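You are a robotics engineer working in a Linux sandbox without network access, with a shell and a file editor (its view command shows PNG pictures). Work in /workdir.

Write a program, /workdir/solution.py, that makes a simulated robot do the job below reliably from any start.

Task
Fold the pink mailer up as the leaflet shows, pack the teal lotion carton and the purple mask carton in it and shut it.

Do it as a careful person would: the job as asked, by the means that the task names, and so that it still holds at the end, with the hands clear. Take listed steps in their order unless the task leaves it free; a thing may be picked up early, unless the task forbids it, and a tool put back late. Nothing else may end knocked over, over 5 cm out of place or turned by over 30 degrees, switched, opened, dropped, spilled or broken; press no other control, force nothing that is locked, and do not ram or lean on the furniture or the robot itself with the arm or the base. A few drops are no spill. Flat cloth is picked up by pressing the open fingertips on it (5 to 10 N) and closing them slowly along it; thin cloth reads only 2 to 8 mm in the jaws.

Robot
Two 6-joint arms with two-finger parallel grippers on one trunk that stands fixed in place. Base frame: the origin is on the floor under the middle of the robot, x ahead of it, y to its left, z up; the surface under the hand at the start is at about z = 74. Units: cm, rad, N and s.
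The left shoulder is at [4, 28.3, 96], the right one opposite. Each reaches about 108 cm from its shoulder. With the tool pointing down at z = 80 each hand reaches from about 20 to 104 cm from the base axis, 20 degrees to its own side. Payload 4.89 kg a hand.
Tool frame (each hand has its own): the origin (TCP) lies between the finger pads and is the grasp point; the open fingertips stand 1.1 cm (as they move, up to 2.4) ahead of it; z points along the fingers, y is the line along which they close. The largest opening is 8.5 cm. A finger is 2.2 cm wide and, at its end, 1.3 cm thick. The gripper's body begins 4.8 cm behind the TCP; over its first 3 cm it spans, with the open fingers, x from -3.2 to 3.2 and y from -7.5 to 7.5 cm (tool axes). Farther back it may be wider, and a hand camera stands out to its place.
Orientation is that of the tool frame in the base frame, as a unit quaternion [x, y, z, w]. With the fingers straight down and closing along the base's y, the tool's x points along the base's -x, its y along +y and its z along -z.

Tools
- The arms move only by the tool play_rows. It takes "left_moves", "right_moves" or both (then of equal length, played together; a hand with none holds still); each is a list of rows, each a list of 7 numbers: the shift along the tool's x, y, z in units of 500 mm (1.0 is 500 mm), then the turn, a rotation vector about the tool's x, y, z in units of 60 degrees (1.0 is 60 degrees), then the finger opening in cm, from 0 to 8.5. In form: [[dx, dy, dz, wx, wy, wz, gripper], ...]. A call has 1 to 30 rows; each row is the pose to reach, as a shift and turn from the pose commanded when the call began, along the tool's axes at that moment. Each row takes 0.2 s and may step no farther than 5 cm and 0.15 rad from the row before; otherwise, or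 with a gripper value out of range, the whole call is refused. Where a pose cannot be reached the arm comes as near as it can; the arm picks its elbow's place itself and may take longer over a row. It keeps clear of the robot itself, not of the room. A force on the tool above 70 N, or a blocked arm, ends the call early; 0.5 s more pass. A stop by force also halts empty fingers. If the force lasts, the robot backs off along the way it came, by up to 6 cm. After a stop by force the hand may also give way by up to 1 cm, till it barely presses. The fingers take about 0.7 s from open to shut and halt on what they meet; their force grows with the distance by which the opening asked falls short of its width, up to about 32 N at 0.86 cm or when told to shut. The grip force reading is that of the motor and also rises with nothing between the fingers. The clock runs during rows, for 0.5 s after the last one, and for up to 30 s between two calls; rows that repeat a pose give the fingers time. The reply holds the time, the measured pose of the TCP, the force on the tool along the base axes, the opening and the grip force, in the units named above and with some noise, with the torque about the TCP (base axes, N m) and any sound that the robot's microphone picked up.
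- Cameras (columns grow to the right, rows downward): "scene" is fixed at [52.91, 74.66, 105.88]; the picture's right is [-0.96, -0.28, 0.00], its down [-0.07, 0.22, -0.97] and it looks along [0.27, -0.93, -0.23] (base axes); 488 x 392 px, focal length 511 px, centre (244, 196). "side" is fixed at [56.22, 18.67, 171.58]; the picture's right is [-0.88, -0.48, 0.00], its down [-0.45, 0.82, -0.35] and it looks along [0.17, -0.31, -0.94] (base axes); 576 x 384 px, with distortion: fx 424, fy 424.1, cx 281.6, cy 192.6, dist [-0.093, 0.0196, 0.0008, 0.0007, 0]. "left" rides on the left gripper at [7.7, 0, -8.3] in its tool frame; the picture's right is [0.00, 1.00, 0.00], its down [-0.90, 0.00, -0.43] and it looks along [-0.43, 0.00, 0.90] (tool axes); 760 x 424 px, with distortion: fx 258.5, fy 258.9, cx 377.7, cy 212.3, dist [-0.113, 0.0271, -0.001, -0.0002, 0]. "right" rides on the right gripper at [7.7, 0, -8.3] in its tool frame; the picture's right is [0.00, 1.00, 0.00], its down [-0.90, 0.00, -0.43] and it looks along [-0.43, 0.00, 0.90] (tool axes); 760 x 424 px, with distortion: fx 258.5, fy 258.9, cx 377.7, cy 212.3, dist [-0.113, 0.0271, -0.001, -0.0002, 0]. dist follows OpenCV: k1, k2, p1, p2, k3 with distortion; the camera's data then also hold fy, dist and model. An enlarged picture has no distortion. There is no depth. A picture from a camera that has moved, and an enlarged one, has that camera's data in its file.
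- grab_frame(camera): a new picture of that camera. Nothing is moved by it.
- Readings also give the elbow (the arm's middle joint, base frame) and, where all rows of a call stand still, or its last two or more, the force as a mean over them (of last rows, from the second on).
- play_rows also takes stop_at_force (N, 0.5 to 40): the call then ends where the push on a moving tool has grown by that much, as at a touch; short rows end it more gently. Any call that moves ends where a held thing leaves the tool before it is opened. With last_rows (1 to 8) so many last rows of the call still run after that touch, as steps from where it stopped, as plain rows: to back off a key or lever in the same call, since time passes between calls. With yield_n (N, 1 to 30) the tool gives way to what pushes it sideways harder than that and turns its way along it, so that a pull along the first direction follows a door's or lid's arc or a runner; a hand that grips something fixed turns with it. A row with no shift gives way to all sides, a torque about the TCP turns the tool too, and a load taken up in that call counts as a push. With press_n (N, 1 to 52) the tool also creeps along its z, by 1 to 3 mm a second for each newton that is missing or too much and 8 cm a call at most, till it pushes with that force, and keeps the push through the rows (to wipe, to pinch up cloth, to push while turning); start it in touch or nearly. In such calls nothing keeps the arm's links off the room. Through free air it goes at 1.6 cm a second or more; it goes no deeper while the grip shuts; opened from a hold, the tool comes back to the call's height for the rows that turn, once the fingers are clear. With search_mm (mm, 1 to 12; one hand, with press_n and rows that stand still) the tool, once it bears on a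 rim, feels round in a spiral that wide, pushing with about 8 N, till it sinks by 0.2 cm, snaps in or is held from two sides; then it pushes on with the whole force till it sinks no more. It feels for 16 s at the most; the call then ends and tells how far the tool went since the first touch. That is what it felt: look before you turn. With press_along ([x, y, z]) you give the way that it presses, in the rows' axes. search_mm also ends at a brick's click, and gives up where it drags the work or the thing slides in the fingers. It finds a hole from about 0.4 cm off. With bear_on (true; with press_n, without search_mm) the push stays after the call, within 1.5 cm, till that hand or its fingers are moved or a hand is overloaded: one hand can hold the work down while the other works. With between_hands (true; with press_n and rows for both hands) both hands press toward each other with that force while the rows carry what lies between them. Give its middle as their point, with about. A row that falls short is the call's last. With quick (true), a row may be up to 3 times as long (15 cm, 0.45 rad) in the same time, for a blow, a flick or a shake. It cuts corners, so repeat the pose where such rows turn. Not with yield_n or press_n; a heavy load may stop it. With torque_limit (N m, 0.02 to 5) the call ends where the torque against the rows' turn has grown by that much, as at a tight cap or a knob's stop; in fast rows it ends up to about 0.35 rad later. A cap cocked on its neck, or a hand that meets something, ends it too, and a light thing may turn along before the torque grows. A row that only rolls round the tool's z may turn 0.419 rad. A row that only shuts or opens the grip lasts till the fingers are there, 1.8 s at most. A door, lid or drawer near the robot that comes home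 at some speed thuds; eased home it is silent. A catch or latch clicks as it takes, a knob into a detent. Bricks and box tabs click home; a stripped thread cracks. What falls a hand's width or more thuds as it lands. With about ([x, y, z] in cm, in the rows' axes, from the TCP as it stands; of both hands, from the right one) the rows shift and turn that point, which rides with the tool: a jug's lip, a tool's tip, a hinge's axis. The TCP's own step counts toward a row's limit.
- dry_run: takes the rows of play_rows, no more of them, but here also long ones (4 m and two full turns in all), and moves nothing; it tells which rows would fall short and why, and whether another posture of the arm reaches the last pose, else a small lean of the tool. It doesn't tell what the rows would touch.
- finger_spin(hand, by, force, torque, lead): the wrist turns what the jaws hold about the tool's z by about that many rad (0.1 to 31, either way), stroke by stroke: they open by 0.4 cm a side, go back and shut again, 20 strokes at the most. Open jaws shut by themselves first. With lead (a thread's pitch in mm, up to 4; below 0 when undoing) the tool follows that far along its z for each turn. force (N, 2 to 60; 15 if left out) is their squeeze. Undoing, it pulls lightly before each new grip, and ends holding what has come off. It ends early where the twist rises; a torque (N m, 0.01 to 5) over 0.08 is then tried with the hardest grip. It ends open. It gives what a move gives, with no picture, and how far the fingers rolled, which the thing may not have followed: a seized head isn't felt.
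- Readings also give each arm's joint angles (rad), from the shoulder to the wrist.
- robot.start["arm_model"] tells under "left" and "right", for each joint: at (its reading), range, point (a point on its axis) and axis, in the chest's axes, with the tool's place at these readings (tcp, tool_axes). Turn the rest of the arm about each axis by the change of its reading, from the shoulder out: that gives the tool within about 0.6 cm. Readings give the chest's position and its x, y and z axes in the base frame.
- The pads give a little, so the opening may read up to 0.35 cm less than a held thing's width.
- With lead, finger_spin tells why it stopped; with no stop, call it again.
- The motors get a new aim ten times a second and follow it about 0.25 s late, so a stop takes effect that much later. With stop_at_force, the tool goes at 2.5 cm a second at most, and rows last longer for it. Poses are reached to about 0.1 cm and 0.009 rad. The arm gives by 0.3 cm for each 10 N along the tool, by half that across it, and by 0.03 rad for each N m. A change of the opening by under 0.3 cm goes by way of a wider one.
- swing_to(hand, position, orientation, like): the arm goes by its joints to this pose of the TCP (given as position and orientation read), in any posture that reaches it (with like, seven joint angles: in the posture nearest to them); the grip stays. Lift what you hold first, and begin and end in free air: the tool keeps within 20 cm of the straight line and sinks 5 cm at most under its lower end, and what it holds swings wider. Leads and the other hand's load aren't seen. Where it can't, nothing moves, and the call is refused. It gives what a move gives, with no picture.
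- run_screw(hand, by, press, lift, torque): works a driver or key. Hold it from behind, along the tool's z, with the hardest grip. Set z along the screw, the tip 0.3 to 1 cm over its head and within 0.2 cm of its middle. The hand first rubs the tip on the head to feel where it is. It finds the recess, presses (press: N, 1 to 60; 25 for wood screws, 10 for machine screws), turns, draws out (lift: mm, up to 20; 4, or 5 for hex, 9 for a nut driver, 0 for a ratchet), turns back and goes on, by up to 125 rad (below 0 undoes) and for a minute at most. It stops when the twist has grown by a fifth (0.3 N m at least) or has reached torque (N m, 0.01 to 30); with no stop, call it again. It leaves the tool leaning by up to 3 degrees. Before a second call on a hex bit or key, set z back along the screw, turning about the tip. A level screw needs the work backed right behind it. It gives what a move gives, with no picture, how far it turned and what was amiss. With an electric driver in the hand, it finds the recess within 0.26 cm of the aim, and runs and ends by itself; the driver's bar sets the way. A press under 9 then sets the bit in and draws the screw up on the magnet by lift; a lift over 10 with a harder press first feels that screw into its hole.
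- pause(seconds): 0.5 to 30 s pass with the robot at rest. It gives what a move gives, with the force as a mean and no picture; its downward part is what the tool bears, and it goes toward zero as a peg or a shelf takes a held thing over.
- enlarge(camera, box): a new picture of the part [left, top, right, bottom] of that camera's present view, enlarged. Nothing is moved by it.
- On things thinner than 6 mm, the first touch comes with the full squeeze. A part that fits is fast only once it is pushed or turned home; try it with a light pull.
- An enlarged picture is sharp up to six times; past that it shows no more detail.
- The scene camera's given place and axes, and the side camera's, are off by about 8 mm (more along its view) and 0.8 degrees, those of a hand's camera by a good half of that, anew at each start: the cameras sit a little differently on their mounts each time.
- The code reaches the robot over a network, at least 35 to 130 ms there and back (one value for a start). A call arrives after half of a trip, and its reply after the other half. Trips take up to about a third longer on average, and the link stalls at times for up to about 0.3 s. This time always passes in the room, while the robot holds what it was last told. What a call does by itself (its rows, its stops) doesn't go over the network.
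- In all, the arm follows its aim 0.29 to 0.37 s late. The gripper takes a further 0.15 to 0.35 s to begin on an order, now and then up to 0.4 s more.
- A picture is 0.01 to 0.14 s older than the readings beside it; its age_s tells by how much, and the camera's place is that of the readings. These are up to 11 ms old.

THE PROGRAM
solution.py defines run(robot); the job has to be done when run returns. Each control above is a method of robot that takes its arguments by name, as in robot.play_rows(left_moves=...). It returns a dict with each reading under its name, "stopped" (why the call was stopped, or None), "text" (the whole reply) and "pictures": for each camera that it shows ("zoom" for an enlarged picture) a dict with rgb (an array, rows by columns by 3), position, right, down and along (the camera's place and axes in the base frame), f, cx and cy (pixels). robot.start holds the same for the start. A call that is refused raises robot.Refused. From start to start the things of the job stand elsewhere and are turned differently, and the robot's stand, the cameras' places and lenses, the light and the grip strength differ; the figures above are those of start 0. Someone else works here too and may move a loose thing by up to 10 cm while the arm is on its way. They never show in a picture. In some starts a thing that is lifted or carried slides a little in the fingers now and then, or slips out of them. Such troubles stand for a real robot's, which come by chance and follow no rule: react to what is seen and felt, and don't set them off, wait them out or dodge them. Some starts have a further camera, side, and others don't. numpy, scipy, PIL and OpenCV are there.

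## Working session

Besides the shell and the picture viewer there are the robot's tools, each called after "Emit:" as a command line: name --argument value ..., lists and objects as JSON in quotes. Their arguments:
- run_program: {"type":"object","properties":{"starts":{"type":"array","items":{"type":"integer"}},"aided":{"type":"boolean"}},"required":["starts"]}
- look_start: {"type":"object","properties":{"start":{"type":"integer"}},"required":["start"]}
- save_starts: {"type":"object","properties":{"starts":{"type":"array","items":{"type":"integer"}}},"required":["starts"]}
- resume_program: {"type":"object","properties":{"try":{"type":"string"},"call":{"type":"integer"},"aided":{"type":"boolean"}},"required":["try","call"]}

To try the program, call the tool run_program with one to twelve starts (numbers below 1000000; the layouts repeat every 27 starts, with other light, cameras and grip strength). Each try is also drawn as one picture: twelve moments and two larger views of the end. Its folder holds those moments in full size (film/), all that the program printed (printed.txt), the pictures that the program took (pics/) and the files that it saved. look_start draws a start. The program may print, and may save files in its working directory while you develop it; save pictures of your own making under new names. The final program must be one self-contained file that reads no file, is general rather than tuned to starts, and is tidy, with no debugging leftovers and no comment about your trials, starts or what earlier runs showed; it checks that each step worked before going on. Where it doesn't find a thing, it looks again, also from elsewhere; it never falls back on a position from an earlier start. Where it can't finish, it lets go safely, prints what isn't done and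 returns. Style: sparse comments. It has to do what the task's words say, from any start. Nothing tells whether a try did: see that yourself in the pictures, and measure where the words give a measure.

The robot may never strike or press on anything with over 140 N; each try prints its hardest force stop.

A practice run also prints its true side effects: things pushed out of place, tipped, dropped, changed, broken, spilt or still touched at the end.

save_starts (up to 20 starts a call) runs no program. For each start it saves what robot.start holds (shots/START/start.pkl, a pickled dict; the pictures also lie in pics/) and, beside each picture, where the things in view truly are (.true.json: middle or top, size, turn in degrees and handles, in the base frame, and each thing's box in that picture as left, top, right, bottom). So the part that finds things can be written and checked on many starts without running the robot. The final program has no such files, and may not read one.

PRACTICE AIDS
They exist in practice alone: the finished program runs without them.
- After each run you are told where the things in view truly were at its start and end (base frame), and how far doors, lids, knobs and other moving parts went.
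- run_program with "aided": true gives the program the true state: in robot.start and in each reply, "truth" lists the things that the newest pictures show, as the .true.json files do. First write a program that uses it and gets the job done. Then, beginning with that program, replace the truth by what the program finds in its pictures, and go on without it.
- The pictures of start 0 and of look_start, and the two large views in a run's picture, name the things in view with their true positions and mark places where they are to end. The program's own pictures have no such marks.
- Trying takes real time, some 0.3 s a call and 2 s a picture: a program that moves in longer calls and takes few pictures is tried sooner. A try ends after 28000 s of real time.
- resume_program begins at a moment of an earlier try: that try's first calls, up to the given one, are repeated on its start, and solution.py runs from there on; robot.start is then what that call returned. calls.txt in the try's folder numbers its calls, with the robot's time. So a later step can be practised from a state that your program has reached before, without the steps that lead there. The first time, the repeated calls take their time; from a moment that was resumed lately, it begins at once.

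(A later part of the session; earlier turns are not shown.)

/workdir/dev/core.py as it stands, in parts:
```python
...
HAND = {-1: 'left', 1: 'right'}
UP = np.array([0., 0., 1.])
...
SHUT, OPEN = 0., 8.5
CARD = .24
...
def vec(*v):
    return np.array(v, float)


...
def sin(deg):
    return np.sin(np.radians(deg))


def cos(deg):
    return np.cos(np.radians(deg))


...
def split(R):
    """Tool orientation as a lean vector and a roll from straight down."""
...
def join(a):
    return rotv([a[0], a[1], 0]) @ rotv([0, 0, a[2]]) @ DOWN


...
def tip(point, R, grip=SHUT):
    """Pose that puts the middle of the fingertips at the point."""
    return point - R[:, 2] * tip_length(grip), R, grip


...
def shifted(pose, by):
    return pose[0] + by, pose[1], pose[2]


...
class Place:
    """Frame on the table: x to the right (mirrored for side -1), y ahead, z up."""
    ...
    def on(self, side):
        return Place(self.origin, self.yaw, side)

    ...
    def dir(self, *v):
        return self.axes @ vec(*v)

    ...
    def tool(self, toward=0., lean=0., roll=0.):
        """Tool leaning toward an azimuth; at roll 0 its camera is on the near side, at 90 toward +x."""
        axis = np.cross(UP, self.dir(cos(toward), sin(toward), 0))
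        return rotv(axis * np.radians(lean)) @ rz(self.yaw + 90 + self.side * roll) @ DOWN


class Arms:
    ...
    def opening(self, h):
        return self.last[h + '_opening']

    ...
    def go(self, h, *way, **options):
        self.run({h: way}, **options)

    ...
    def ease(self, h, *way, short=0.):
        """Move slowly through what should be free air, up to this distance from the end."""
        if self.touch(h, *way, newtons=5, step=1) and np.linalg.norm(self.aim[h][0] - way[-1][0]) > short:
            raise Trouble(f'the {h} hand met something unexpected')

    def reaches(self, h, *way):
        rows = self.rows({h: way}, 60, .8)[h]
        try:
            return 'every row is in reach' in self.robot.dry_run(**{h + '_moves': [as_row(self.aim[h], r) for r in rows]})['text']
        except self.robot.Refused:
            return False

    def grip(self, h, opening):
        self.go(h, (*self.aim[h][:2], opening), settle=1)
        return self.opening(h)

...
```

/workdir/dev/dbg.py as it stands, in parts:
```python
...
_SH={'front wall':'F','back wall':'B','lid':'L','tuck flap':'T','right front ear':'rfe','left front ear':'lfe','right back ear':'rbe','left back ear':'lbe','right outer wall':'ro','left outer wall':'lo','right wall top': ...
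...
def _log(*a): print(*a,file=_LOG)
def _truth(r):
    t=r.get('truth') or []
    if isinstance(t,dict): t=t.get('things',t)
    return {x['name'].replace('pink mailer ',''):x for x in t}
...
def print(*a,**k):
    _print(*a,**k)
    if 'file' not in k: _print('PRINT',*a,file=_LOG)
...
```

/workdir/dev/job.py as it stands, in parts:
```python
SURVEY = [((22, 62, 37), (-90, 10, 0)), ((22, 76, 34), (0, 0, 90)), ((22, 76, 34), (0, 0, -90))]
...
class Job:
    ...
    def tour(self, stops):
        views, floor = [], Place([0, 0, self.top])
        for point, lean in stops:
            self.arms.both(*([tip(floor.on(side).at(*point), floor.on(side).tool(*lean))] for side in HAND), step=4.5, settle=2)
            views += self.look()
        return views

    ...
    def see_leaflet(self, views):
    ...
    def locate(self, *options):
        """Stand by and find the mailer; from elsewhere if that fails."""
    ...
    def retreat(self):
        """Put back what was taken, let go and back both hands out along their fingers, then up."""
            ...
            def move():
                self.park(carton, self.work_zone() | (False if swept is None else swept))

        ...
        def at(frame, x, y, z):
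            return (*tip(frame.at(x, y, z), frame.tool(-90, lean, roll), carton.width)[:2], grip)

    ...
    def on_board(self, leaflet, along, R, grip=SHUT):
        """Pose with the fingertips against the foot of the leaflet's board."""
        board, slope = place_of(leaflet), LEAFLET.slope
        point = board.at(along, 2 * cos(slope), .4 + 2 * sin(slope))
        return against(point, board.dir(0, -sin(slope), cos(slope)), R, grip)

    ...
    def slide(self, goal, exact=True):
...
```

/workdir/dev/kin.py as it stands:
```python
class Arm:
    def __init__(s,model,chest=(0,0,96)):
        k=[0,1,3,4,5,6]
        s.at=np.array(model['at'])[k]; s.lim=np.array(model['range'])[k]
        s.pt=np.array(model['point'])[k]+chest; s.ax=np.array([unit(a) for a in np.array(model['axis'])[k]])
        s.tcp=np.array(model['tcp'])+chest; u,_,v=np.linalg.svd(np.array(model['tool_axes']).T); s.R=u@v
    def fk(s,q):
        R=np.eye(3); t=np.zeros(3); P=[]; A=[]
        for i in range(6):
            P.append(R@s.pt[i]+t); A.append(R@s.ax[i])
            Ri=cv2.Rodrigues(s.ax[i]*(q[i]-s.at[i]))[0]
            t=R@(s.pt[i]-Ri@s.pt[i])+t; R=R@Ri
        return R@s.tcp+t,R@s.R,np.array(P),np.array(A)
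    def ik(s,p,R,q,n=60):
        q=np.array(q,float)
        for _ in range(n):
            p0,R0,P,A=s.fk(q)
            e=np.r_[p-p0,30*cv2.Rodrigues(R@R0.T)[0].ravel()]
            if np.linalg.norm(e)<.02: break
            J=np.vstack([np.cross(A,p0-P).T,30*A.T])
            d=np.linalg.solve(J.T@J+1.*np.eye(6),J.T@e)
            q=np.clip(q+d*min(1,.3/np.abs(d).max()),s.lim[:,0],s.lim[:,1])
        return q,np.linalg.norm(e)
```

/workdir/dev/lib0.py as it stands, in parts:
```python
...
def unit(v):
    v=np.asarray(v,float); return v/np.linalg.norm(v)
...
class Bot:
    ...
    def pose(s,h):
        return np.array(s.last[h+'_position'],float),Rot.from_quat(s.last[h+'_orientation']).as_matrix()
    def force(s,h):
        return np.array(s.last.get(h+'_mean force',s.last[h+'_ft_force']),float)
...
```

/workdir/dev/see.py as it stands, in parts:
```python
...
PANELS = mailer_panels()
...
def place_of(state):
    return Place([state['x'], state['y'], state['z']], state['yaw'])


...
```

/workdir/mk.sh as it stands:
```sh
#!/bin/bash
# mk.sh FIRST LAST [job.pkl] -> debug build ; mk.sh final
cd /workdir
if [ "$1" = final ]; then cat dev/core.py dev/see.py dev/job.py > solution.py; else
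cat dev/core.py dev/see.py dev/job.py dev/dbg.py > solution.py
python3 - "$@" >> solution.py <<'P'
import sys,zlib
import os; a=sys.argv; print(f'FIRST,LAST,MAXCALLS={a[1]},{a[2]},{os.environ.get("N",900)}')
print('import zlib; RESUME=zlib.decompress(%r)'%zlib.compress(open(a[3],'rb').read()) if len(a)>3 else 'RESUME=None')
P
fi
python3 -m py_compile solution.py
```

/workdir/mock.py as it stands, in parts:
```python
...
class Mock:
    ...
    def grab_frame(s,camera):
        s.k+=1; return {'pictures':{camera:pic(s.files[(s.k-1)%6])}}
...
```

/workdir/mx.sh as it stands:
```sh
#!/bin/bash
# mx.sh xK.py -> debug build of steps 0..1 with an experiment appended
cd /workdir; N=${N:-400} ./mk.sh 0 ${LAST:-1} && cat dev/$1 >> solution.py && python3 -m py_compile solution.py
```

```bash
cd /workdir && cat > dev/x8.py <<'E'

def _look(self):
    self.locate()
    return self.see_leaflet(self.views) or self.see_leaflet(self.tour(SURVEY[:1]))
def _tr(self):
    T = _truth(self.arms.last); m = T.get('pink mailer')
    return (f"{m['centre'][0]},{m['yaw']:.0f} " if m else '') + ' '.join(f"{s}{T[k]['now']:.0f}" for k, s in _SH.items() if k in T and abs(T[k]['now']) > 4.5)
def anchor(self):
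    blank, board = place_of(self.mailer), place_of(self.leaflet)
    catch, options = board.at(self.catch()[0], 0, 0), []
    for name, half in (('front', 6.5), ('flap', 5), ('left inner', 3), ('right inner', 3)):
        _, point, way, _ = PANELS[name]
        for along in np.linspace(-half, half, 5):
            p, out = blank.at(point[0] + along * way[1], point[1] - along * way[0], CARD / 2), blank.dir(*way, 0)
            pull = unit((catch - p) * [1, 1, 0])
            options.append((p[0] + 25 * out[0] - 15 * pull @ board.dir(0, 1, 0) + 15 * pull @ out, name, p, out))
    _, name, p, out = min(options, key=lambda o: o[0])
    return name, Place(p, np.degrees(np.arctan2(-out[1], -out[0])) - 90)
def _pull(self):
    arms = self.arms
    for _ in range(4):
        name, crease = anchor(self)
        draw = crease.origin[0] - self.edge + 1.5
        _log('  NOTE draw', name, round(draw, 1))
        if draw < 2.2: break
        blank = place_of(self.mailer)
        try: self.slide(Place(blank.origin - vec(1.15 * draw, 0, 0), blank.yaw), exact=False)
        except Trouble as t: _log('  NOTE', t); self.retreat()
        self.leaflet['x'] -= .8 * draw
        _look(self)
        if not self.catch(): raise SystemExit('FREE by dragging')
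    else:
        name, crease = anchor(self)
    board, (along, depth) = place_of(self.leaflet), self.catch()
    catch = board.at(along, 0, 0)
    side = 1 if crease.at(0, -12, 0)[1] * 1.0 + 0 < .5 * (catch[1] + crease.origin[1]) + .25 * catch[1] * 0 else -1
    for side in (side, -side):
        frame = crease.on(side)
        def hold(tilt, grip=SHUT):
            return (*tip(frame.at(0, -.9 * cos(tilt), .9 * sin(tilt)), frame.tool(-90, 90 - tilt, 90))[:2], grip)
        pinch = hold(35, 6.5)
        before = shifted(pinch, frame.dir(0, -4.5, -.5))
        if arms.reaches(HAND[side], shifted(before, 10 * UP), before, pinch, hold(75)): break
    hand, pusher = HAND[side], HAND[-side]
    _log('  NOTE pinch', name, crease.origin, round(crease.yaw), hand)
    push = self.on_board(self.leaflet, np.clip(along, -15, 15), board.tool(-90 - 20 * side, 35), OPEN)
    push = self.on_board(self.leaflet, np.clip(along, -15, 15), board.tool(-90, 30), OPEN)
    way = unit((catch - crease.origin) * [1, 1, 0])
    arms.go(hand, shifted(before, 10 * UP), before, settle=1)
    arms.ease(hand, pinch, short=1)
    self.pinch(hand)
    arms.go(hand, *[hold(a) for a in (45, 55, 65, 75)], turn=.1)
    self.robot.grab_frame(camera='scene')
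    arms.go(pusher, shifted(push, 6 * UP - 5 * way), shifted(push, -1.5 * way))
    wanted = min(1.45 * arms.last[hand + '_grasp_force'], 48)
    _log('  NOTE wanted', wanted, way)
    direction = [float(v) for v in way @ push[1]]
    t0, wait, out, last = arms.last['time'], 2, [], None
    while arms.last['time'] < t0 + 420:
        why = arms.move({pusher: [arms.aim[pusher]]}, settle=7, press_n=wanted if out else 20, press_along=direction, bear_on=True)
        if not why: arms.wait(wait)
        gone = (arms.pose(pusher)[0] - push[0]) @ way
        out.append(f"t{arms.last['time'] - t0:.0f} {gone:.2f} A{arms.force(hand) @ way:.0f} g{arms.opening(hand):.2f} B{-arms.force(pusher) @ way:.0f},{arms.force(pusher)[2]:.0f} [{_tr(self)}]" + ('!' if why else ''))
        if last is not None: wait = min(2 * wait, 30) if gone - last < .5 else max(wait / 2, 2)
        last = gone
        arms.aim[pusher] = (*arms.pose(pusher), OPEN)
        if gone > depth + 6 or not .1 < arms.opening(hand) < 3 or sum('!' in o for o in out) > 5: break
    _log('  TIP', ' | '.join(out))
    self.robot.grab_frame(camera='scene')
    arms.move({pusher: [shifted(arms.aim[pusher], v) for v in (-2.5 * way, -4 * way, 12 * UP - 8 * way)]}, step=2)
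    arms.move({hand: [hold(a) for a in (65, 50, 35)]}, turn=.1)
    arms.grip(hand, 6.5)
    arms.move({hand: [before, shifted(before, 14 * UP)]})
    self.leaflet['x'] += min(gone, 12) / 2
    self.mailer[name] = 35
    _look(self)
    _log('  NOTE after', _tr(self))
def _fb(self):
    try: _pull(self)
    except Trouble as t: raise SystemExit(str(t))
    raise SystemExit('caught' if self.catch() else 'FREE')
Job.free_blank = _fb
E
cat > tl.sh <<'E'
#!/bin/bash
# tl.sh RUN starts... -> short experiment log
r=$1; shift; for s in "$@"; do echo == $s; grep -h "TIP\|LEAF\|NOTE\|STOP\|PRINT" /workdir/runs/${r}_start$s/log.txt | python3 -c "
import sys,os,numpy as np
for l in sys.stdin:
    l=' '.join(l.split())
    if l.startswith('TIP'):
        p=l[4:].split(' | '); k=sorted(set(np.linspace(0,len(p)-1,int(os.environ.get('K',9))).astype(int))); print('  TIP',len(p),' | '.join(p[i] for i in k))
    elif 'STOP' in l: print('  ',' '.join(l.split()[:3]),l[l.index('STOP'):][:90])
    else: print(l[:120])
"; done
E
chmod +x tl.sh; ./mx.sh x8.py
```

```text
(no output)
```

Emit:
run_program --starts '[0,4,13,17,18,14]' --aided true

```text
start 0: the program crashed; ended at 92 s after 42 calls; force stops 0; side effects: none; picture: runs/056_start0/film.png
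truly, at the start (base frame, cm): pink mailer middle [77.7, -6.1, 74.3], turned -59.0 degrees; teal lotion carton middle [76.9, 20.4, 74.9], turned -165.0 degrees; pink mailer inside top [78.0, -5.9, 74.4], turned -59.0 degrees; purple mask carton middle [69.4, -35.1, 74.9], turned -21.0 degrees; pink mailer left inner wall middle [68.1, 9.8, 74.1], turned to 0.0 degrees (shut 90.0, open 0.0); pink mailer left wall top middle [69.8, 6.9, 74.1], turned to 0.1 degrees (shut 90.0, open 0.0); pink mailer right front ear middle [76.4, -19.5, 74.4], turned to -0.0 degrees (shut 90.0, open 0.0); pink mailer left outer wall middle [71.5, 4.0, 74.1], turned to 0.7 degrees (shut 90.0, open 0.0); pink mailer front wall middle [70.7, -10.4, 74.3], turned to 0.0 degrees (shut 90.0, open 0.0); pink mailer left front ear middle [65.2, -1.1, 74.2], turned to 0.9 degrees (shut 90.0, open 0.0); pink mailer left back ear middle [79.0, 7.2, 74.2], turned to 0.9 degrees (shut 90.0, open 0.0); teal colour bowl middle [70.3, -53.0, 76.6], turned 20.0 degrees; pink mailer right outer wall middle [83.9, -16.3, 74.4], turned to -0.6 degrees (shut 90.0, open 0.0); pink mailer right wall top middle [85.6, -19.2, 74.4], turned to -0.2 degrees (shut 90.0, open 0.0); pink mailer right inner wall middle [87.3, -22.0, 74.4], turned to -0.1 degrees (shut 90.0, open 0.0); clamp bar middle [78.0, 44.8, 75.4], turned 0.0 degrees
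truly, at the end (base frame, cm): pink mailer middle [72.8, -4.8, 74.2], turned -58.0 degrees; teal lotion carton middle [76.9, 20.4, 74.9], turned -165.0 degrees; pink mailer inside top [73.1, -4.6, 74.4], turned -58.0 degrees; purple mask carton middle [69.4, -35.1, 74.9], turned -21.0 degrees; pink mailer right front ear middle [71.8, -18.1, 75.6], turned to -0.1 degrees (shut 90.0, open 0.0); pink mailer left inner wall middle [63.0, 11.0, 74.2], turned to 0.0 degrees (shut 90.0, open 0.0); pink mailer front wall middle [66.0, -9.0, 75.5], turned to 25.3 degrees (shut 90.0, open 0.0); pink mailer left wall top middle [64.8, 8.2, 74.2], turned to 0.2 degrees (shut 90.0, open 0.0); pink mailer left outer wall middle [66.5, 5.3, 74.2], turned to 0.7 degrees (shut 90.0, open 0.0); pink mailer left back ear middle [74.0, 8.5, 74.2], turned to 0.9 degrees (shut 90.0, open 0.0); pink mailer right outer wall middle [79.0, -15.0, 74.3], turned to -0.7 degrees (shut 90.0, open 0.0); pink mailer right wall top middle [80.8, -17.9, 74.3], turned to -0.3 degrees (shut 90.0, open 0.0); pink mailer left front ear middle [60.5, 0.2, 75.4], turned to 0.1 degrees (shut 90.0, open 0.0); pink mailer right inner wall middle [82.5, -20.7, 74.3], turned to -0.3 degrees (shut 90.0, open 0.0); clamp bar middle [78.0, 44.8, 75.4], turned 0.0 degrees; pink mailer left lid wing middle [81.4, 12.1, 74.2], turned to 0.8 degrees (shut 90.0, open 0.0)
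truly, parts that move: pink mailer left inner wall turns from 90 (shut) to 0 (open) degrees: 0 at the start, 0 to 0.2 on the way, 0 at the end; pink mailer left wall top turns from 90 (shut) to 0 (open) degrees: 0.1 at the start, 0 to 0.2 on the way, 0.2 at the end; pink mailer right front ear turns from 90 (shut) to 0 (open) degrees: -0 at the start, -0.1 to -0 on the way, -0.1 at the end; pink mailer left outer wall turns from 90 (shut) to 0 (open) degrees: 0.7 at the start, 0.2 to 1.1 on the way, 0.7 at the end; pink mailer front wall turns from 90 (shut) to 0 (open) degrees: 0 at the start, 0 to 74 on the way, 25.3 at the end; pink mailer left front ear turns from 90 (shut) to 0 (open) degrees: 0.9 at the start, -4.9 to 0.9 on the way, 0.1 at the end; pink mailer left back ear turns from 90 (shut) to 0 (open) degrees: 0.9 at the start, 0.9 to 1.4 on the way, 0.9 at the end; pink mailer right outer wall turns from 90 (shut) to 0 (open) degrees: -0.6 at the start, -1.8 to -0.6 on the way, -0.7 at the end
caught

start 4: the program crashed; ended at 55 s after 30 calls; force stops 0; side effects: none; picture: runs/056_start4/film.png
truly, at the start (base frame, cm): pink mailer middle [73.4, -2.7, 74.2], turned -25.0 degrees; teal lotion carton middle [73.1, 35.2, 74.9], turned -97.0 degrees; pink mailer inside top [73.6, -2.4, 74.4], turned -25.0 degrees; purple mask carton middle [79.9, -31.2, 74.9], turned 82.0 degrees; pink mailer left lid wing middle [71.4, 16.2, 74.3], turned to -0.0 degrees (shut 90.0, open 0.0); pink mailer left back ear middle [67.2, 9.2, 74.3], turned to -0.0 degrees (shut 90.0, open 0.0); pink mailer left inner wall middle [56.7, 5.2, 74.3], turned to 0.0 degrees (shut 90.0, open 0.0); pink mailer left wall top middle [59.6, 3.8,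 74.2], turned to 0.1 degrees (shut 90.0, open 0.0); pink mailer left outer wall middle [62.7, 2.4, 74.2], turned to 0.1 degrees (shut 90.0, open 0.0); pink mailer lid middle [80.4, 12.0, 74.3], turned to -0.5 degrees (shut 90.0, open 0.0); pink mailer back wall middle [77.0, 4.7, 74.3], turned to -1.1 degrees (shut 90.0, open 0.0); pink mailer front wall middle [69.9, -10.1, 74.2], turned to 1.1 degrees (shut 90.0, open 0.0); pink mailer tuck flap middle [83.7, 18.9, 74.2], turned to 0.0 degrees (shut 90.0, open 0.0); pink mailer left front ear middle [60.3, -5.4, 74.2], turned to 0.2 degrees (shut 90.0, open 0.0); clamp bar middle [73.0, 44.8, 75.4], turned 0.0 degrees; pink mailer right front ear middle [79.7, -14.6, 74.2], turned to 0.2 degrees (shut 90.0, open 0.0)
truly, at the end (base frame, cm): pink mailer middle [68.4, -5.3, 74.2], turned -15.0 degrees; teal lotion carton middle [73.1, 35.2, 74.9], turned -97.0 degrees; pink mailer inside top [68.5, -4.9, 74.3], turned -15.0 degrees; purple mask carton middle [79.9, -31.2, 74.9], turned 82.0 degrees; pink mailer left inner wall middle [50.5, -0.3, 74.2], turned to 0.1 degrees (shut 90.0, open 0.0); pink mailer left wall top middle [53.7, -1.2, 74.2], turned to 0.0 degrees (shut 90.0, open 0.0); pink mailer left outer wall middle [57.0, -2.1, 74.2], turned to 0.0 degrees (shut 90.0, open 0.0); pink mailer left front ear middle [55.9, -10.2, 74.2], turned to 0.3 degrees (shut 90.0, open 0.0); pink mailer left back ear middle [60.2, 5.3, 74.2], turned to -0.0 degrees (shut 90.0, open 0.0); pink mailer left lid wing middle [63.2, 13.0, 74.2], turned to -0.0 degrees (shut 90.0, open 0.0); pink mailer front wall middle [66.3, -13.2, 74.2], turned to 0.6 degrees (shut 90.0, open 0.0); pink mailer back wall middle [70.6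, 2.6, 74.2], turned to -0.7 degrees (shut 90.0, open 0.0); pink mailer lid middle [72.8, 10.4, 74.2], turned to -0.3 degrees (shut 90.0, open 0.0); pink mailer tuck flap middle [74.8, 17.8, 74.2], turned to 0.5 degrees (shut 90.0, open 0.0); pink mailer right front ear middle [76.6, -15.9, 74.2], turned to 0.5 degrees (shut 90.0, open 0.0); pink mailer right outer wall middle [79.9, -8.5, 74.3], turned to 1.1 degrees (shut 90.0, open 0.0)
truly, parts that move: pink mailer left lid wing turns from 90 (shut) to 0 (open) degrees: -0 at the start, -0 to -0 on the way, -0 at the end; pink mailer left back ear turns from 90 (shut) to 0 (open) degrees: -0 at the start, -0 to -0 on the way, -0 at the end; pink mailer left inner wall turns from 90 (shut) to 0 (open) degrees: 0 at the start, 0 to 0.1 on the way, 0.1 at the end; pink mailer left wall top turns from 90 (shut) to 0 (open) degrees: 0.1 at the start, 0 to 0.1 on the way, 0 at the end; pink mailer left outer wall turns from 90 (shut) to 0 (open) degrees: 0.1 at the start, 0 to 0.2 on the way, 0 at the end; pink mailer lid turns from 90 (shut) to 0 (open) degrees: -0.5 at the start, -0.5 to -0.1 on the way, -0.3 at the end; pink mailer back wall turns from 90 (shut) to 0 (open) degrees: -1.1 at the start, -1.4 to -0.7 on the way, -0.7 at the end; pink mailer front wall turns from 90 (shut) to 0 (open) degrees: 1.1 at the start, 0.6 to 1.1 on the way, 0.6 at the end
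a move was stopped: out of reach

start 13: the program crashed; ended at 50 s after 26 calls; force stops 0; side effects: care box right inner is still touched; picture: runs/056_start13/film.png
truly, at the start (base frame, cm): pink mailer middle [77.7, 0.1, 74.2], turned -127.0 degrees; teal lotion carton middle [69.3, 29.1, 74.9], turned -63.0 degrees; pink mailer inside top [78.0, -0.1, 74.4], turned -127.0 degrees; purple mask carton middle [77.3, -27.7, 74.9], turned -30.0 degrees; pink mailer left front ear middle [77.7, 13.6, 74.2], turned to -0.0 degrees (shut 90.0, open 0.0); clamp bar middle [73.0, 54.8, 75.4], turned 0.0 degrees; teal colour bowl middle [65.3, -43.0, 76.6], turned 20.0 degrees; tint tray middle [67.5, -69.0, 76.6], turned -90.0 degrees; pink mailer front wall middle [71.1, 5.1, 74.2], turned to 0.1 degrees (shut 90.0, open 0.0); clamp bar middle [73.0, 59.0, 75.4], turned 0.0 degrees; bar rest middle [73.0, 59.0, 74.5], turned 0.0 degrees; pink mailer left wall top middle [86.9, 12.3, 74.2], turned to 0.2 degrees (shut 90.0, open 0.0); pink mailer left inner wall middle [88.9, 14.9, 74.2], turned to 0.4 degrees (shut 90.0, open 0.0); pink mailer left outer wall middle [84.8, 9.6, 74.2], turned to -0.7 degrees (shut 90.0, open 0.0)
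truly, at the end (base frame, cm): pink mailer middle [63.3, -0.4, 74.3], turned -138.0 degrees; teal lotion carton middle [69.3, 29.1, 74.9], turned -63.0 degrees; pink mailer inside top [63.6, -0.6, 74.5], turned -138.0 degrees; purple mask carton middle [77.3, -27.7, 74.9], turned -30.0 degrees; pink mailer right inner wall middle [51.1, -11.4, 76.9], turned to 74.6 degrees (shut 90.0, open 0.0); pink mailer right wall top middle [52.0, -10.7, 74.1], turned to 1.0 degrees (shut 90.0, open 0.0); pink mailer right outer wall middle [54.5, -8.4, 74.2], turned to -2.0 degrees (shut 90.0, open 0.0); pink mailer right front ear middle [49.9, -1.7, 74.2], turned to 0.5 degrees (shut 90.0, open 0.0); pink mailer right back ear middle [60.8, -13.5, 74.4], turned to 0.1 degrees (shut 90.0, open 0.0); pink mailer right lid wing middle [66.9, -19.0, 74.4], turned to -0.0 degrees (shut 90.0, open 0.0); pink mailer front wall middle [57.8, 5.7, 74.2], turned to 1.6 degrees (shut 90.0, open 0.0); pink mailer lid middle [74.3, -12.3, 74.4], turned to 1.2 degrees (shut 90.0, open 0.0); pink mailer back wall middle [68.8, -6.4, 74.4], turned to -2.8 degrees (shut 90.0, open 0.0); pink mailer tuck flap middle [79.4, -18.0, 74.4], turned to 0.9 degrees (shut 90.0, open 0.0); pink mailer left lid wing middle [81.6, -5.6, 74.4], turned to -0.4 degrees (shut 90.0, open 0.0); pink mailer left back ear middle [76.7, 1.0, 74.4], turned to -0.0 degrees (shut 90.0, open 0.0)
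truly, parts that move: pink mailer left front ear turns from 90 (shut) to 0 (open) degrees: -0 at the start, -0 to -0 on the way, 0 at the end; pink mailer front wall turns from 90 (shut) to 0 (open) degrees: 0.1 at the start, -0.1 to 1.6 on the way, 1.6 at the end; pink mailer left wall top turns from 90 (shut) to 0 (open) degrees: 0.2 at the start, 0.1 to 0.2 on the way, 0.2 at the end; pink mailer left inner wall turns from 90 (shut) to 0 (open) degrees: 0.4 at the start, 0.4 to 0.4 on the way, 0.4 at the end; pink mailer left outer wall turns from 90 (shut) to 0 (open) degrees: -0.7 at the start, -0.7 to -0.1 on the way, -0.1 at the end; pink mailer right inner wall turns from 90 (shut) to 0 (open) degrees: 0.1 at the start, 0.1 to 74.6 on the way, 74.6 at the end; pink mailer right wall top turns from 90 (shut) to 0 (open) degrees: 0.2 at the start, 0.2 to 8.6 on the way, 1 at the end; pink mailer right outer wall turns from 90 (shut) to 0 (open) degrees: -0.2 at the start, -2 to 0.7 on the way, -2 at the end
a move was stopped: out of reach

start 17: the program crashed; ended at 68 s after 34 calls; force stops 0; side effects: care box front is still touched; picture: runs/056_start17/film.png
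truly, at the start (base frame, cm): pink mailer middle [79.0, 14.4, 74.3], turned -81.0 degrees; teal lotion carton middle [70.0, 39.8, 74.9], turned -93.0 degrees; pink mailer inside top [79.4, 14.5, 74.4], turned -81.0 degrees; purple mask carton middle [67.3, -12.7, 74.9], turned -46.0 degrees; pink mailer left inner wall middle [76.1, 32.8, 74.3], turned to -0.0 degrees (shut 90.0, open 0.0); pink mailer left front ear middle [69.4, 23.8, 74.2], turned to -0.0 degrees (shut 90.0, open 0.0); pink mailer left wall top middle [76.6, 29.5, 74.3], turned to -0.1 degrees (shut 90.0, open 0.0); clamp bar middle [78.0, 59.8, 75.4], turned 0.0 degrees; pink mailer right front ear middle [72.6, 2.5, 74.2], turned to 0.1 degrees (shut 90.0, open 0.0); pink mailer left outer wall middle [77.1, 26.2, 74.3], turned to -0.4 degrees (shut 90.0, open 0.0); clamp bar middle [78.0, 64.0, 75.4], turned 0.0 degrees; bar rest middle [78.0, 64.0, 74.5], turned 0.0 degrees; clamp bar middle [78.0, 68.2, 75.4], turned 0.0 degrees; pink mailer front wall middle [70.9, 13.1, 74.2], turned to 0.0 degrees (shut 90.0, open 0.0); pink mailer right inner wall middle [81.8, -4.0, 74.2], turned to -0.0 degrees (shut 90.0, open 0.0); pink mailer right wall top middle [81.3, -0.7, 74.2], turned to -0.0 degrees (shut 90.0, open 0.0)
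truly, at the end (base frame, cm): pink mailer middle [63.6, 14.8, 74.2], turned -76.0 degrees; teal lotion carton middle [67.5, 41.8, 74.9], turned -123.0 degrees; pink mailer inside top [64.0, 14.9, 74.3], turned -76.0 degrees; purple mask carton middle [67.3, -12.8, 74.9], turned -46.0 degrees; pink mailer left front ear middle [55.2, 23.7, 76.9], turned to 0.4 degrees (shut 90.0, open 0.0); pink mailer front wall middle [57.8, 13.3, 77.1], turned to 74.1 degrees (shut 90.0, open 0.0); pink mailer left outer wall middle [60.7, 26.3, 74.2], turned to 0.1 degrees (shut 90.0, open 0.0); pink mailer left wall top middle [59.8, 29.6, 74.2], turned to 0.4 degrees (shut 90.0, open 0.0); pink mailer left inner wall middle [59.0, 32.8, 74.2], turned to 0.5 degrees (shut 90.0, open 0.0); pink mailer back wall middle [71.6, 16.8, 74.2], turned to 1.4 degrees (shut 90.0, open 0.0); pink mailer left back ear middle [68.8, 27.2, 74.2], turned to 0.4 degrees (shut 90.0, open 0.0); pink mailer lid middle [79.3, 18.8, 74.3], turned to -1.4 degrees (shut 90.0, open 0.0); pink mailer left lid wing middle [76.9, 28.4, 74.3], turned to 0.0 degrees (shut 90.0, open 0.0); pink mailer right front ear middle [60.5, 2.9, 76.9], turned to 0.4 degrees (shut 90.0, open 0.0); pink mailer right outer wall middle [66.6, 3.2, 74.2], turned to 0.2 degrees (shut 90.0, open 0.0); pink mailer right back ear middle [74.1, 6.4, 74.2], turned to -0.0 degrees (shut 90.0, open 0.0)
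truly, parts that move: pink mailer left inner wall turns from 90 (shut) to 0 (open) degrees: -0 at the start, -0 to 0.9 on the way, 0.5 at the end; pink mailer left front ear turns from 90 (shut) to 0 (open) degrees: -0 at the start, -0 to 0.4 on the way, 0.4 at the end; pink mailer left wall top turns from 90 (shut) to 0 (open) degrees: -0.1 at the start, -0.1 to 0.6 on the way, 0.4 at the end; pink mailer right front ear turns from 90 (shut) to 0 (open) degrees: 0.1 at the start, 0.1 to 0.4 on the way, 0.4 at the end; pink mailer left outer wall turns from 90 (shut) to 0 (open) degrees: -0.4 at the start, -1.8 to 0.3 on the way, 0.1 at the end; pink mailer front wall turns from 90 (shut) to 0 (open) degrees: 0 at the start, 0 to 74.1 on the way, 74.1 at the end; pink mailer right inner wall turns from 90 (shut) to 0 (open) degrees: -0 at the start, -0 to 0.6 on the way, 0.3 at the end; pink mailer right wall top turns from 90 (shut) to 0 (open) degrees: -0 at the start, -0 to 0.4 on the way, 0.2 at the end
a move was stopped: out of reach

start 18: the program crashed; ended at 62 s after 32 calls; force stops 1, the hardest at 70 N; side effects: none; picture: runs/056_start18/film.png
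truly, at the start (base frame, cm): pink mailer middle [79.7, -14.8, 74.3], turned -17.0 degrees; teal lotion carton middle [72.8, 18.6, 74.9], turned -29.0 degrees; pink mailer inside top [79.8, -14.4, 74.4], turned -17.0 degrees; purple mask carton middle [70.1, -33.6, 74.9], turned -5.0 degrees; pink mailer left lid wing middle [75.0, 3.6, 74.5], turned to -0.0 degrees (shut 90.0, open 0.0); pink mailer left inner wall middle [61.9, -9.4, 74.3], turned to -0.0 degrees (shut 90.0, open 0.0); pink mailer left back ear middle [71.8, -4.0, 74.4], turned to -0.0 degrees (shut 90.0, open 0.0); pink mailer left wall top middle [65.1, -10.4, 74.3], turned to -0.0 degrees (shut 90.0, open 0.0); teal colour bowl middle [65.3, -48.0, 76.6], turned 20.0 degrees; pink mailer left front ear middle [67.1, -19.4, 74.2], turned to 0.0 degrees (shut 90.0, open 0.0); pink mailer left outer wall middle [68.3, -11.4, 74.3], turned to -0.0 degrees (shut 90.0, open 0.0); pink mailer front wall middle [77.3, -22.6, 74.2], turned to 0.6 degrees (shut 90.0, open 0.0); pink mailer lid middle [84.4, 0.7, 74.5], turned to -0.0 degrees (shut 90.0, open 0.0); pink mailer tuck flap middle [86.7, 8.0, 74.5], turned to -0.0 degrees (shut 90.0, open 0.0); pink mailer back wall middle [82.1, -7.0, 74.4], turned to -0.4 degrees (shut 90.0, open 0.0); pink colour bowl middle [82.3, -49.0, 76.6], turned -20.0 degrees
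truly, at the end (base frame, cm): pink mailer middle [68.2, -14.9, 74.2], turned -14.0 degrees; teal lotion carton middle [72.8, 18.6, 74.9], turned -29.0 degrees; pink mailer inside top [68.3, -14.6, 74.4], turned -14.0 degrees; purple mask carton middle [70.1, -33.6, 74.9], turned -5.0 degrees; pink mailer left inner wall middle [50.2, -10.3, 74.3], turned to -0.0 degrees (shut 90.0, open 0.0); pink mailer left wall top middle [53.4, -11.1, 74.3], turned to -0.0 degrees (shut 90.0, open 0.0); pink mailer left outer wall middle [56.7, -12.0, 74.3], turned to 0.2 degrees (shut 90.0, open 0.0); pink mailer left front ear middle [55.8, -20.1, 74.2], turned to 1.3 degrees (shut 90.0, open 0.0); pink mailer left back ear middle [59.8, -4.5, 74.3], turned to -0.0 degrees (shut 90.0, open 0.0); pink mailer left lid wing middle [62.6, 3.3, 74.2], turned to -0.1 degrees (shut 90.0, open 0.0); pink mailer front wall middle [66.2, -22.9, 74.2], turned to 1.0 degrees (shut 90.0, open 0.0); pink mailer back wall middle [70.3, -7.0, 74.3], turned to -1.5 degrees (shut 90.0, open 0.0); pink mailer lid middle [72.3, 0.8, 74.2], turned to -0.3 degrees (shut 90.0, open 0.0); pink mailer right front ear middle [76.6, -25.4, 74.2], turned to 1.2 degrees (shut 90.0, open 0.0); pink mailer right outer wall middle [79.7, -17.9, 74.2], turned to -0.0 degrees (shut 90.0, open 0.0); pink mailer tuck flap middle [74.2, 8.2, 74.2], turned to 0.8 degrees (shut 90.0, open 0.0)
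truly, parts that move: pink mailer left lid wing turns from 90 (shut) to 0 (open) degrees: -0 at the start, -0.1 to -0 on the way, -0.1 at the end; pink mailer left inner wall turns from 90 (shut) to 0 (open) degrees: -0 at the start, -0 to -0 on the way, -0 at the end; pink mailer left back ear turns from 90 (shut) to 0 (open) degrees: -0 at the start, -0 to -0 on the way, -0 at the end; pink mailer left wall top turns from 90 (shut) to 0 (open) degrees: -0 at the start, -0 to -0 on the way, -0 at the end; pink mailer left front ear turns from 90 (shut) to 0 (open) degrees: 0 at the start, 0 to 1.3 on the way, 1.3 at the end; pink mailer left outer wall turns from 90 (shut) to 0 (open) degrees: -0 at the start, -0 to 0.2 on the way, 0.2 at the end; pink mailer front wall turns from 90 (shut) to 0 (open) degrees: 0.6 at the start, 0.6 to 1.1 on the way, 1 at the end; pink mailer lid turns from 90 (shut) to 0 (open) degrees: -0 at the start, -0.3 to 1.4 on the way, -0.3 at the end
a move was stopped: out of reach

start 14: the program crashed; ended at 67 s after 34 calls; force stops 0; side effects: care box right inner is still touched; picture: runs/056_start14/film.png
truly, at the start (base frame, cm): pink mailer middle [81.1, 16.7, 74.2], turned 160.0 degrees; teal lotion carton middle [88.4, 36.0, 74.9], turned -43.0 degrees; pink mailer inside top [80.9, 16.3, 74.3], turned 160.0 degrees; purple mask carton middle [98.8, -16.2, 74.9], turned -4.0 degrees; pink mailer right inner wall middle [63.6, 23.1, 74.2], turned to -0.0 degrees (shut 90.0, open 0.0); pink mailer right wall top middle [66.7, 22.0, 74.2], turned to -0.0 degrees (shut 90.0, open 0.0); pink mailer right front ear middle [73.8, 27.9, 74.2], turned to -0.0 degrees (shut 90.0, open 0.0); pink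 mailer right outer wall middle [69.9, 20.8, 74.2], turned to -0.0 degrees (shut 90.0, open 0.0); pink mailer right back ear middle [68.2, 12.8, 74.2], turned to 0.1 degrees (shut 90.0, open 0.0); pink mailer front wall middle [83.9, 24.3, 74.2], turned to -0.2 degrees (shut 90.0, open 0.0); clamp bar middle [83.0, 59.8, 75.4], turned 0.0 degrees; pink mailer right lid wing middle [66.1, 4.9, 74.2], turned to 0.1 degrees (shut 90.0, open 0.0)
truly, at the end (base frame, cm): pink mailer middle [78.1, 15.4, 74.2], turned 155.0 degrees; teal lotion carton middle [88.4, 36.0, 74.9], turned -43.0 degrees; pink mailer inside top [78.0, 15.1, 74.4], turned 155.0 degrees; purple mask carton middle [98.8, -16.2, 74.9], turned -4.0 degrees; pink mailer right inner wall middle [63.2, 22.2, 77.0], turned to 75.2 degrees (shut 90.0, open 0.0); pink mailer right wall top middle [64.2, 21.8, 74.1], turned to -1.1 degrees (shut 90.0, open 0.0); pink mailer right outer wall middle [67.3, 20.4, 74.2], turned to -1.3 degrees (shut 90.0, open 0.0); pink mailer left outer wall middle [89.0, 10.5, 74.2], turned to 1.5 degrees (shut 90.0, open 0.0); pink mailer left wall top middle [92.0, 9.1, 74.3], turned to 3.4 degrees (shut 90.0, open 0.0); pink mailer left inner wall middle [95.0, 7.7, 74.4], turned to -3.4 degrees (shut 90.0, open 0.0); pink mailer left front ear middle [91.3, 18.3, 74.2], turned to 0.2 degrees (shut 90.0, open 0.0); pink mailer right front ear middle [71.7, 27.2, 74.3], turned to -0.2 degrees (shut 90.0, open 0.0); pink mailer right back ear middle [65.0, 12.6, 74.3], turned to 0.7 degrees (shut 90.0, open 0.0); mailer leaflet middle [103.3, 9.1, 87.3], turned -98.0 degrees; pink mailer left back ear middle [84.6, 3.6, 74.2], turned to 1.0 degrees (shut 90.0, open 0.0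); pink mailer front wall middle [81.5, 22.9, 74.2], turned to -0.5 degrees (shut 90.0, open 0.0)
truly, parts that move: pink mailer right inner wall turns from 90 (shut) to 0 (open) degrees: -0 at the start, -0.1 to 75.2 on the way, 75.2 at the end; pink mailer right wall top turns from 90 (shut) to 0 (open) degrees: -0 at the start, -1.3 to -0 on the way, -1.1 at the end; pink mailer right front ear turns from 90 (shut) to 0 (open) degrees: -0 at the start, -0.5 to 1.3 on the way, -0.2 at the end; pink mailer right outer wall turns from 90 (shut) to 0 (open) degrees: -0 at the start, -1.3 to 0.2 on the way, -1.3 at the end; pink mailer right back ear turns from 90 (shut) to 0 (open) degrees: 0.1 at the start, 0.1 to 0.7 on the way, 0.7 at the end; pink mailer front wall turns from 90 (shut) to 0 (open) degrees: -0.2 at the start, -0.8 to 0 on the way, -0.5 at the end; pink mailer right lid wing turns from 90 (shut) to 0 (open) degrees: 0.1 at the start, 0.1 to 0.6 on the way, 0.6 at the end; pink mailer tuck flap turns from 90 (shut) to 0 (open) degrees: 0 at the start, -0.2 to 0 on the way, -0.1 at the end
a move was stopped: out of reach
```

```bash
cd /workdir; ./tl.sh 056 0 4 13 14 17 18 | cut -c1-700; for s in 4 13 14 17 18; do tail -4 runs/056_start$s/log.txt | cut -c1-230; done; cat t11.py | head -60
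```

```text
== 0
LEAF True [0.89] [100.23 -0.58] -88.5 [-3. 3.5]
NOTE draw front 13.4
LEAF True [0.94] [87.21 0.75] -86.1 [-2.8 3.8]
NOTE draw front 0.7
NOTE pinch front [57.38 -2.39 74.12] -58 right
NOTE wanted 39.15 [ 0.98 0.2 -0. ]
   #32 t73 _pull:1569 STOP stopped in row 8 (left hand): the held thing left the tool; the commanded pose is now
  TIP 4 t5 1.29 A14 g0.27 B17,5 [66.0,-58 F73] | t10 3.89 A30 g0.43 B34,12 [67.3,-58 F69] | t15 6.28 A23 g1.72 B30,12 [69.3,-58 F43 lfe-5] | t22 8.31 A-0 g0.03 B-0,0 [72.2,-59 F25]
LEAF True [0.99] [95.87 2.91] -88.5 [-1.2 2.6]
NOTE after 72.7,-58 F25
== 4
LEAF True [0.83] [92.63 -15.94] -88.8 [-6.5 3.2]
NOTE draw left inner 6.7
LEAF True [0.92] [87.50 -15.86] -86.5 [-6.2 4.7]
NOTE draw left inner 2.5
LEAF True [0.94] [85.95 -15.75] -85.0 [-6.1 5. ]
NOTE draw left inner 0.9
NOTE pinch left inner [52.49 -3.58 74.12] -107 right
== 13
LEAF True [0.86] [97.28 9.89] -89.9 [16.1 5.1]
NOTE draw front 18.0
LEAF True [0.9] [84.56 5.45] -102.0 [16.1 5.4]
NOTE draw right inner -1.9
NOTE pinch right inner [49.58 -9. 74.12] -47 left
== 14
LEAF True [0.8] [99.33 12.43] -98.5 [1.6 3.7]
NOTE draw right inner 4.3
LEAF True [0.96] [96.41 12.27] -98.7 [1.5 4.5]
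NOTE draw right inner 2.8
LEAF True [0.96] [94.75 12.12] -97.8 [1.5 5. ]
NOTE draw right inner 1.6
NOTE pinch right inner [63.17 22.04 74.12] -116 left
== 17
LEAF True [0.87] [95.20 -0.27] -102.6 [-13.7 7.8]
NOTE draw front 16.8
LEAF True [0.89] [84.77 1.12] -98.6 [-13.8 7.7]
NOTE draw front 4.5
LEAF True [0.89] [80.99 1.37] -97.2 [-13.7 7.7]
NOTE draw front 0.2
NOTE pinch front [56.82 19.38 74.12] -76 right
== 18
LEAF True [0.87] [98.66 -3.23] -87.8 [15.5 2.4]
NOTE draw left inner 12.2
   #14 t30 slide:1046 STOP stopped in row 23 (right hand): the force on the tool passed its limit at 70 N (the r
NOTE a move was stopped: stopped in row 23 (right hand): the force on the tool passed its limit at 70 N (the readings ar
LEAF True [0.93] [89.13 -2.71] -86.0 [15.4 2.7]
NOTE draw left inner 3.3
LEAF True [0.95] [86.34 -2.50] -86.3 [15.5 2.9]
NOTE draw left inner 0.7
NOTE pinch left inner [ 52.34 -13.89 74.12] -104 right
#28 dry _pull:1552 left_moves left hand would fall short: row 4 (row 4: the arm would meet the robot's body; short by 1.9 cm and 0.0 rad; an
#29 dry _pull:1552 right_moves right hand would fall short: row 4 (row 4: the arm would meet the robot's body; short by 0.5 cm and 0.0 rad; a
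  NOTE pinch left inner [52.49 -3.58 74.12] -107 right
#30 t55 _pull:1558 r[45.5 -1.5 75.8] lF[ 1.  1. -0.]g0.01 rF[-1.  1. -0.]g6.53 | [68.4, -5.3, 74.2] -15 t1 ro=1    right hand out of reach, approached as far as the arm can
#22 t43 _pull:1559 l[ 47.6 -10.6  76.2] lF[0. 0. 0.]g6.53 rF[ 0. -0. -0.]g0.01 | [63.3, -0.5, 74.2] -138 t0    
#23 t45 pinch:1101 l[ 47.7 -10.6  76.5] lF[1. 1. 3.]g0.34 rF[ 0. -0.  0.]g0.01 | [63.7, -0.1, 74.3] -138 t1 B=-1 ro=-1 rt=9 ri=26   
#24 t48 _pull:1561 l[49.  -9.5 78. ] lF[ 4.  1. 11.]g0.34 rF[-0.  0.  0.]g0.01 | [63.4, -0.3, 74.3] -138 t2 F=2 B=-3 L=1 ro=-2 rt=2 ri=74   
#26 t50 _pull:1563 r[ 64.5 -16.5  90.6] lF[ 2.  2. 11.]g0.34 rF[-0. -1. -1.]g5.09 | [63.3, -0.4, 74.3] -138 t2 F=2 B=-3 L=1 ro=-2 rt=1 ri=75    right hand out of reach, approached as far as the arm can
#30 t58 _pull:1559 l[60.9 23.4 75.9] lF[1. 1. 0.]g6.56 rF[0. 1. 1.]g0.00 | [78.5, 16.4, 74.3] 158 t1 B=1   
#31 t60 pinch:1101 l[61.  23.4 76.5] lF[ 2. -1.  8.]g0.29 rF[-0. -0. -0.]g0.00 | [78.8, 16.0, 74.2] 158 t0 lbe=1 ri=34   
#32 t64 _pull:1561 l[63.  22.6 78.3] lF[ 9. -0. 22.]g0.36 rF[-0.  0. -0.]g0.00 | [78.4, 15.8, 74.2] 157 t0 ro=-1 lo=2 rt=-1 ri=75   
#34 t67 _pull:1563 r[91.2 11.7 80.5] lF[ 6. -2. 18.]g0.29 rF[-1. -0. -0.]g8.53 | [78.1, 15.4, 74.2] 155 t0 lbe=1 ro=-1 lo=2 rt=-1 lt=3 ri=75 li=-4    right hand out of reach, approached as far as the arm can
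#30 t60 _pull:1559 r[54.2 18.7 76. ] lF[ 0. -1.  0.]g0.04 rF[-0. -1. -0.]g6.49 | [63.6, 14.4, 74.4] -76 t0    
#31 t62 pinch:1101 r[54.2 18.8 76.3] lF[-0. -0. -0.]g0.04 rF[0. 0. 3.]g0.28 | [63.9, 14.7, 74.1] -76 t0 F=34 B=2   
#32 t65 _pull:1561 r[56.1 19.2 77.9] lF[-1. -0.  0.]g0.04 rF[-0.  3.  7.]g0.28 | [63.7, 14.7, 74.2] -76 t0 F=74 B=1   
#34 t68 _pull:1563 l[71.2 21.1 88.1] lF[-0. -1.  0.]g6.59 rF[-2. -5. 12.]g0.28 | [63.6, 14.8, 74.2] -76 t0 F=74 B=1 L=-1    left hand out of reach, approached as far as the arm can
#30 dry _pull:1552 left_moves left hand would fall short: row 4 (row 4: the arm would meet the robot's body; short by 1.2 cm and 0.0 rad; an
#31 dry _pull:1552 right_moves right hand would fall short: row 4 (row 4: the arm would meet the robot's body; short by 3.0 cm and 0.0 rad; a
  NOTE pinch left inner [ 52.34 -13.89  74.12] -104 right
#32 t62 _pull:1558 r[ 45.  -12.   78.4] lF[-0.  0.  0.]g0.00 rF[ 0.  0. -1.]g6.56 | [68.2, -14.9, 74.2] -14 t1 F=1 B=-2 rfe=1 lfe=1    right hand out of reach, approached as far as the arm can
import pickle
exec(open('dev/core.py').read()); exec(open('dev/kin.py').read())
st=pickle.load(open('shots/0/start.pkl','rb'))
A=Arm(st['arm_model']['right']); print(A.lim.round(2).tolist())
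F=Place([0,0,74],-90,1)
def ok(pose):
    q=A.at; p0,R0=A.fk(q)[:2]; a,b=split(R0),split(pose[1])
    for t in np.linspace(.1,1,10): q,e=A.ik(p0+(pose[0]+8*UP*(t<1)-p0)*t,join(a+(b-a)*t),q,25)
    return e<.1 and q[2]>.25
print('pinch: max lean by azimuth; rows X,Y')
for X in (38,45,52):
  for Y in (-20,-5,10):
    o=[]
    for tw in (-120,-90,-70,-50,-30,-10,10):
        m=0
        for lean in (45,55,65,75,82,90):
            if ok(tip(vec(X,Y,74),F.tool(tw,lean,tw))): m=lean
        o.append(m)
    print(X,Y,o)
print('apex: max X by lean')
for Y in (-25,-10,0,10,20):
    o=[]
    for lean in (30,45,60,70,80,90):
        m=0
        for X in range(90,116,2):
            tw=-90+np.degrees(np.arctan2(Y+28,X))
            if ok(tip(vec(X,Y,101),F.tool(-90,lean,0))): m=X
        o.append(m)
    print(Y,o)
```

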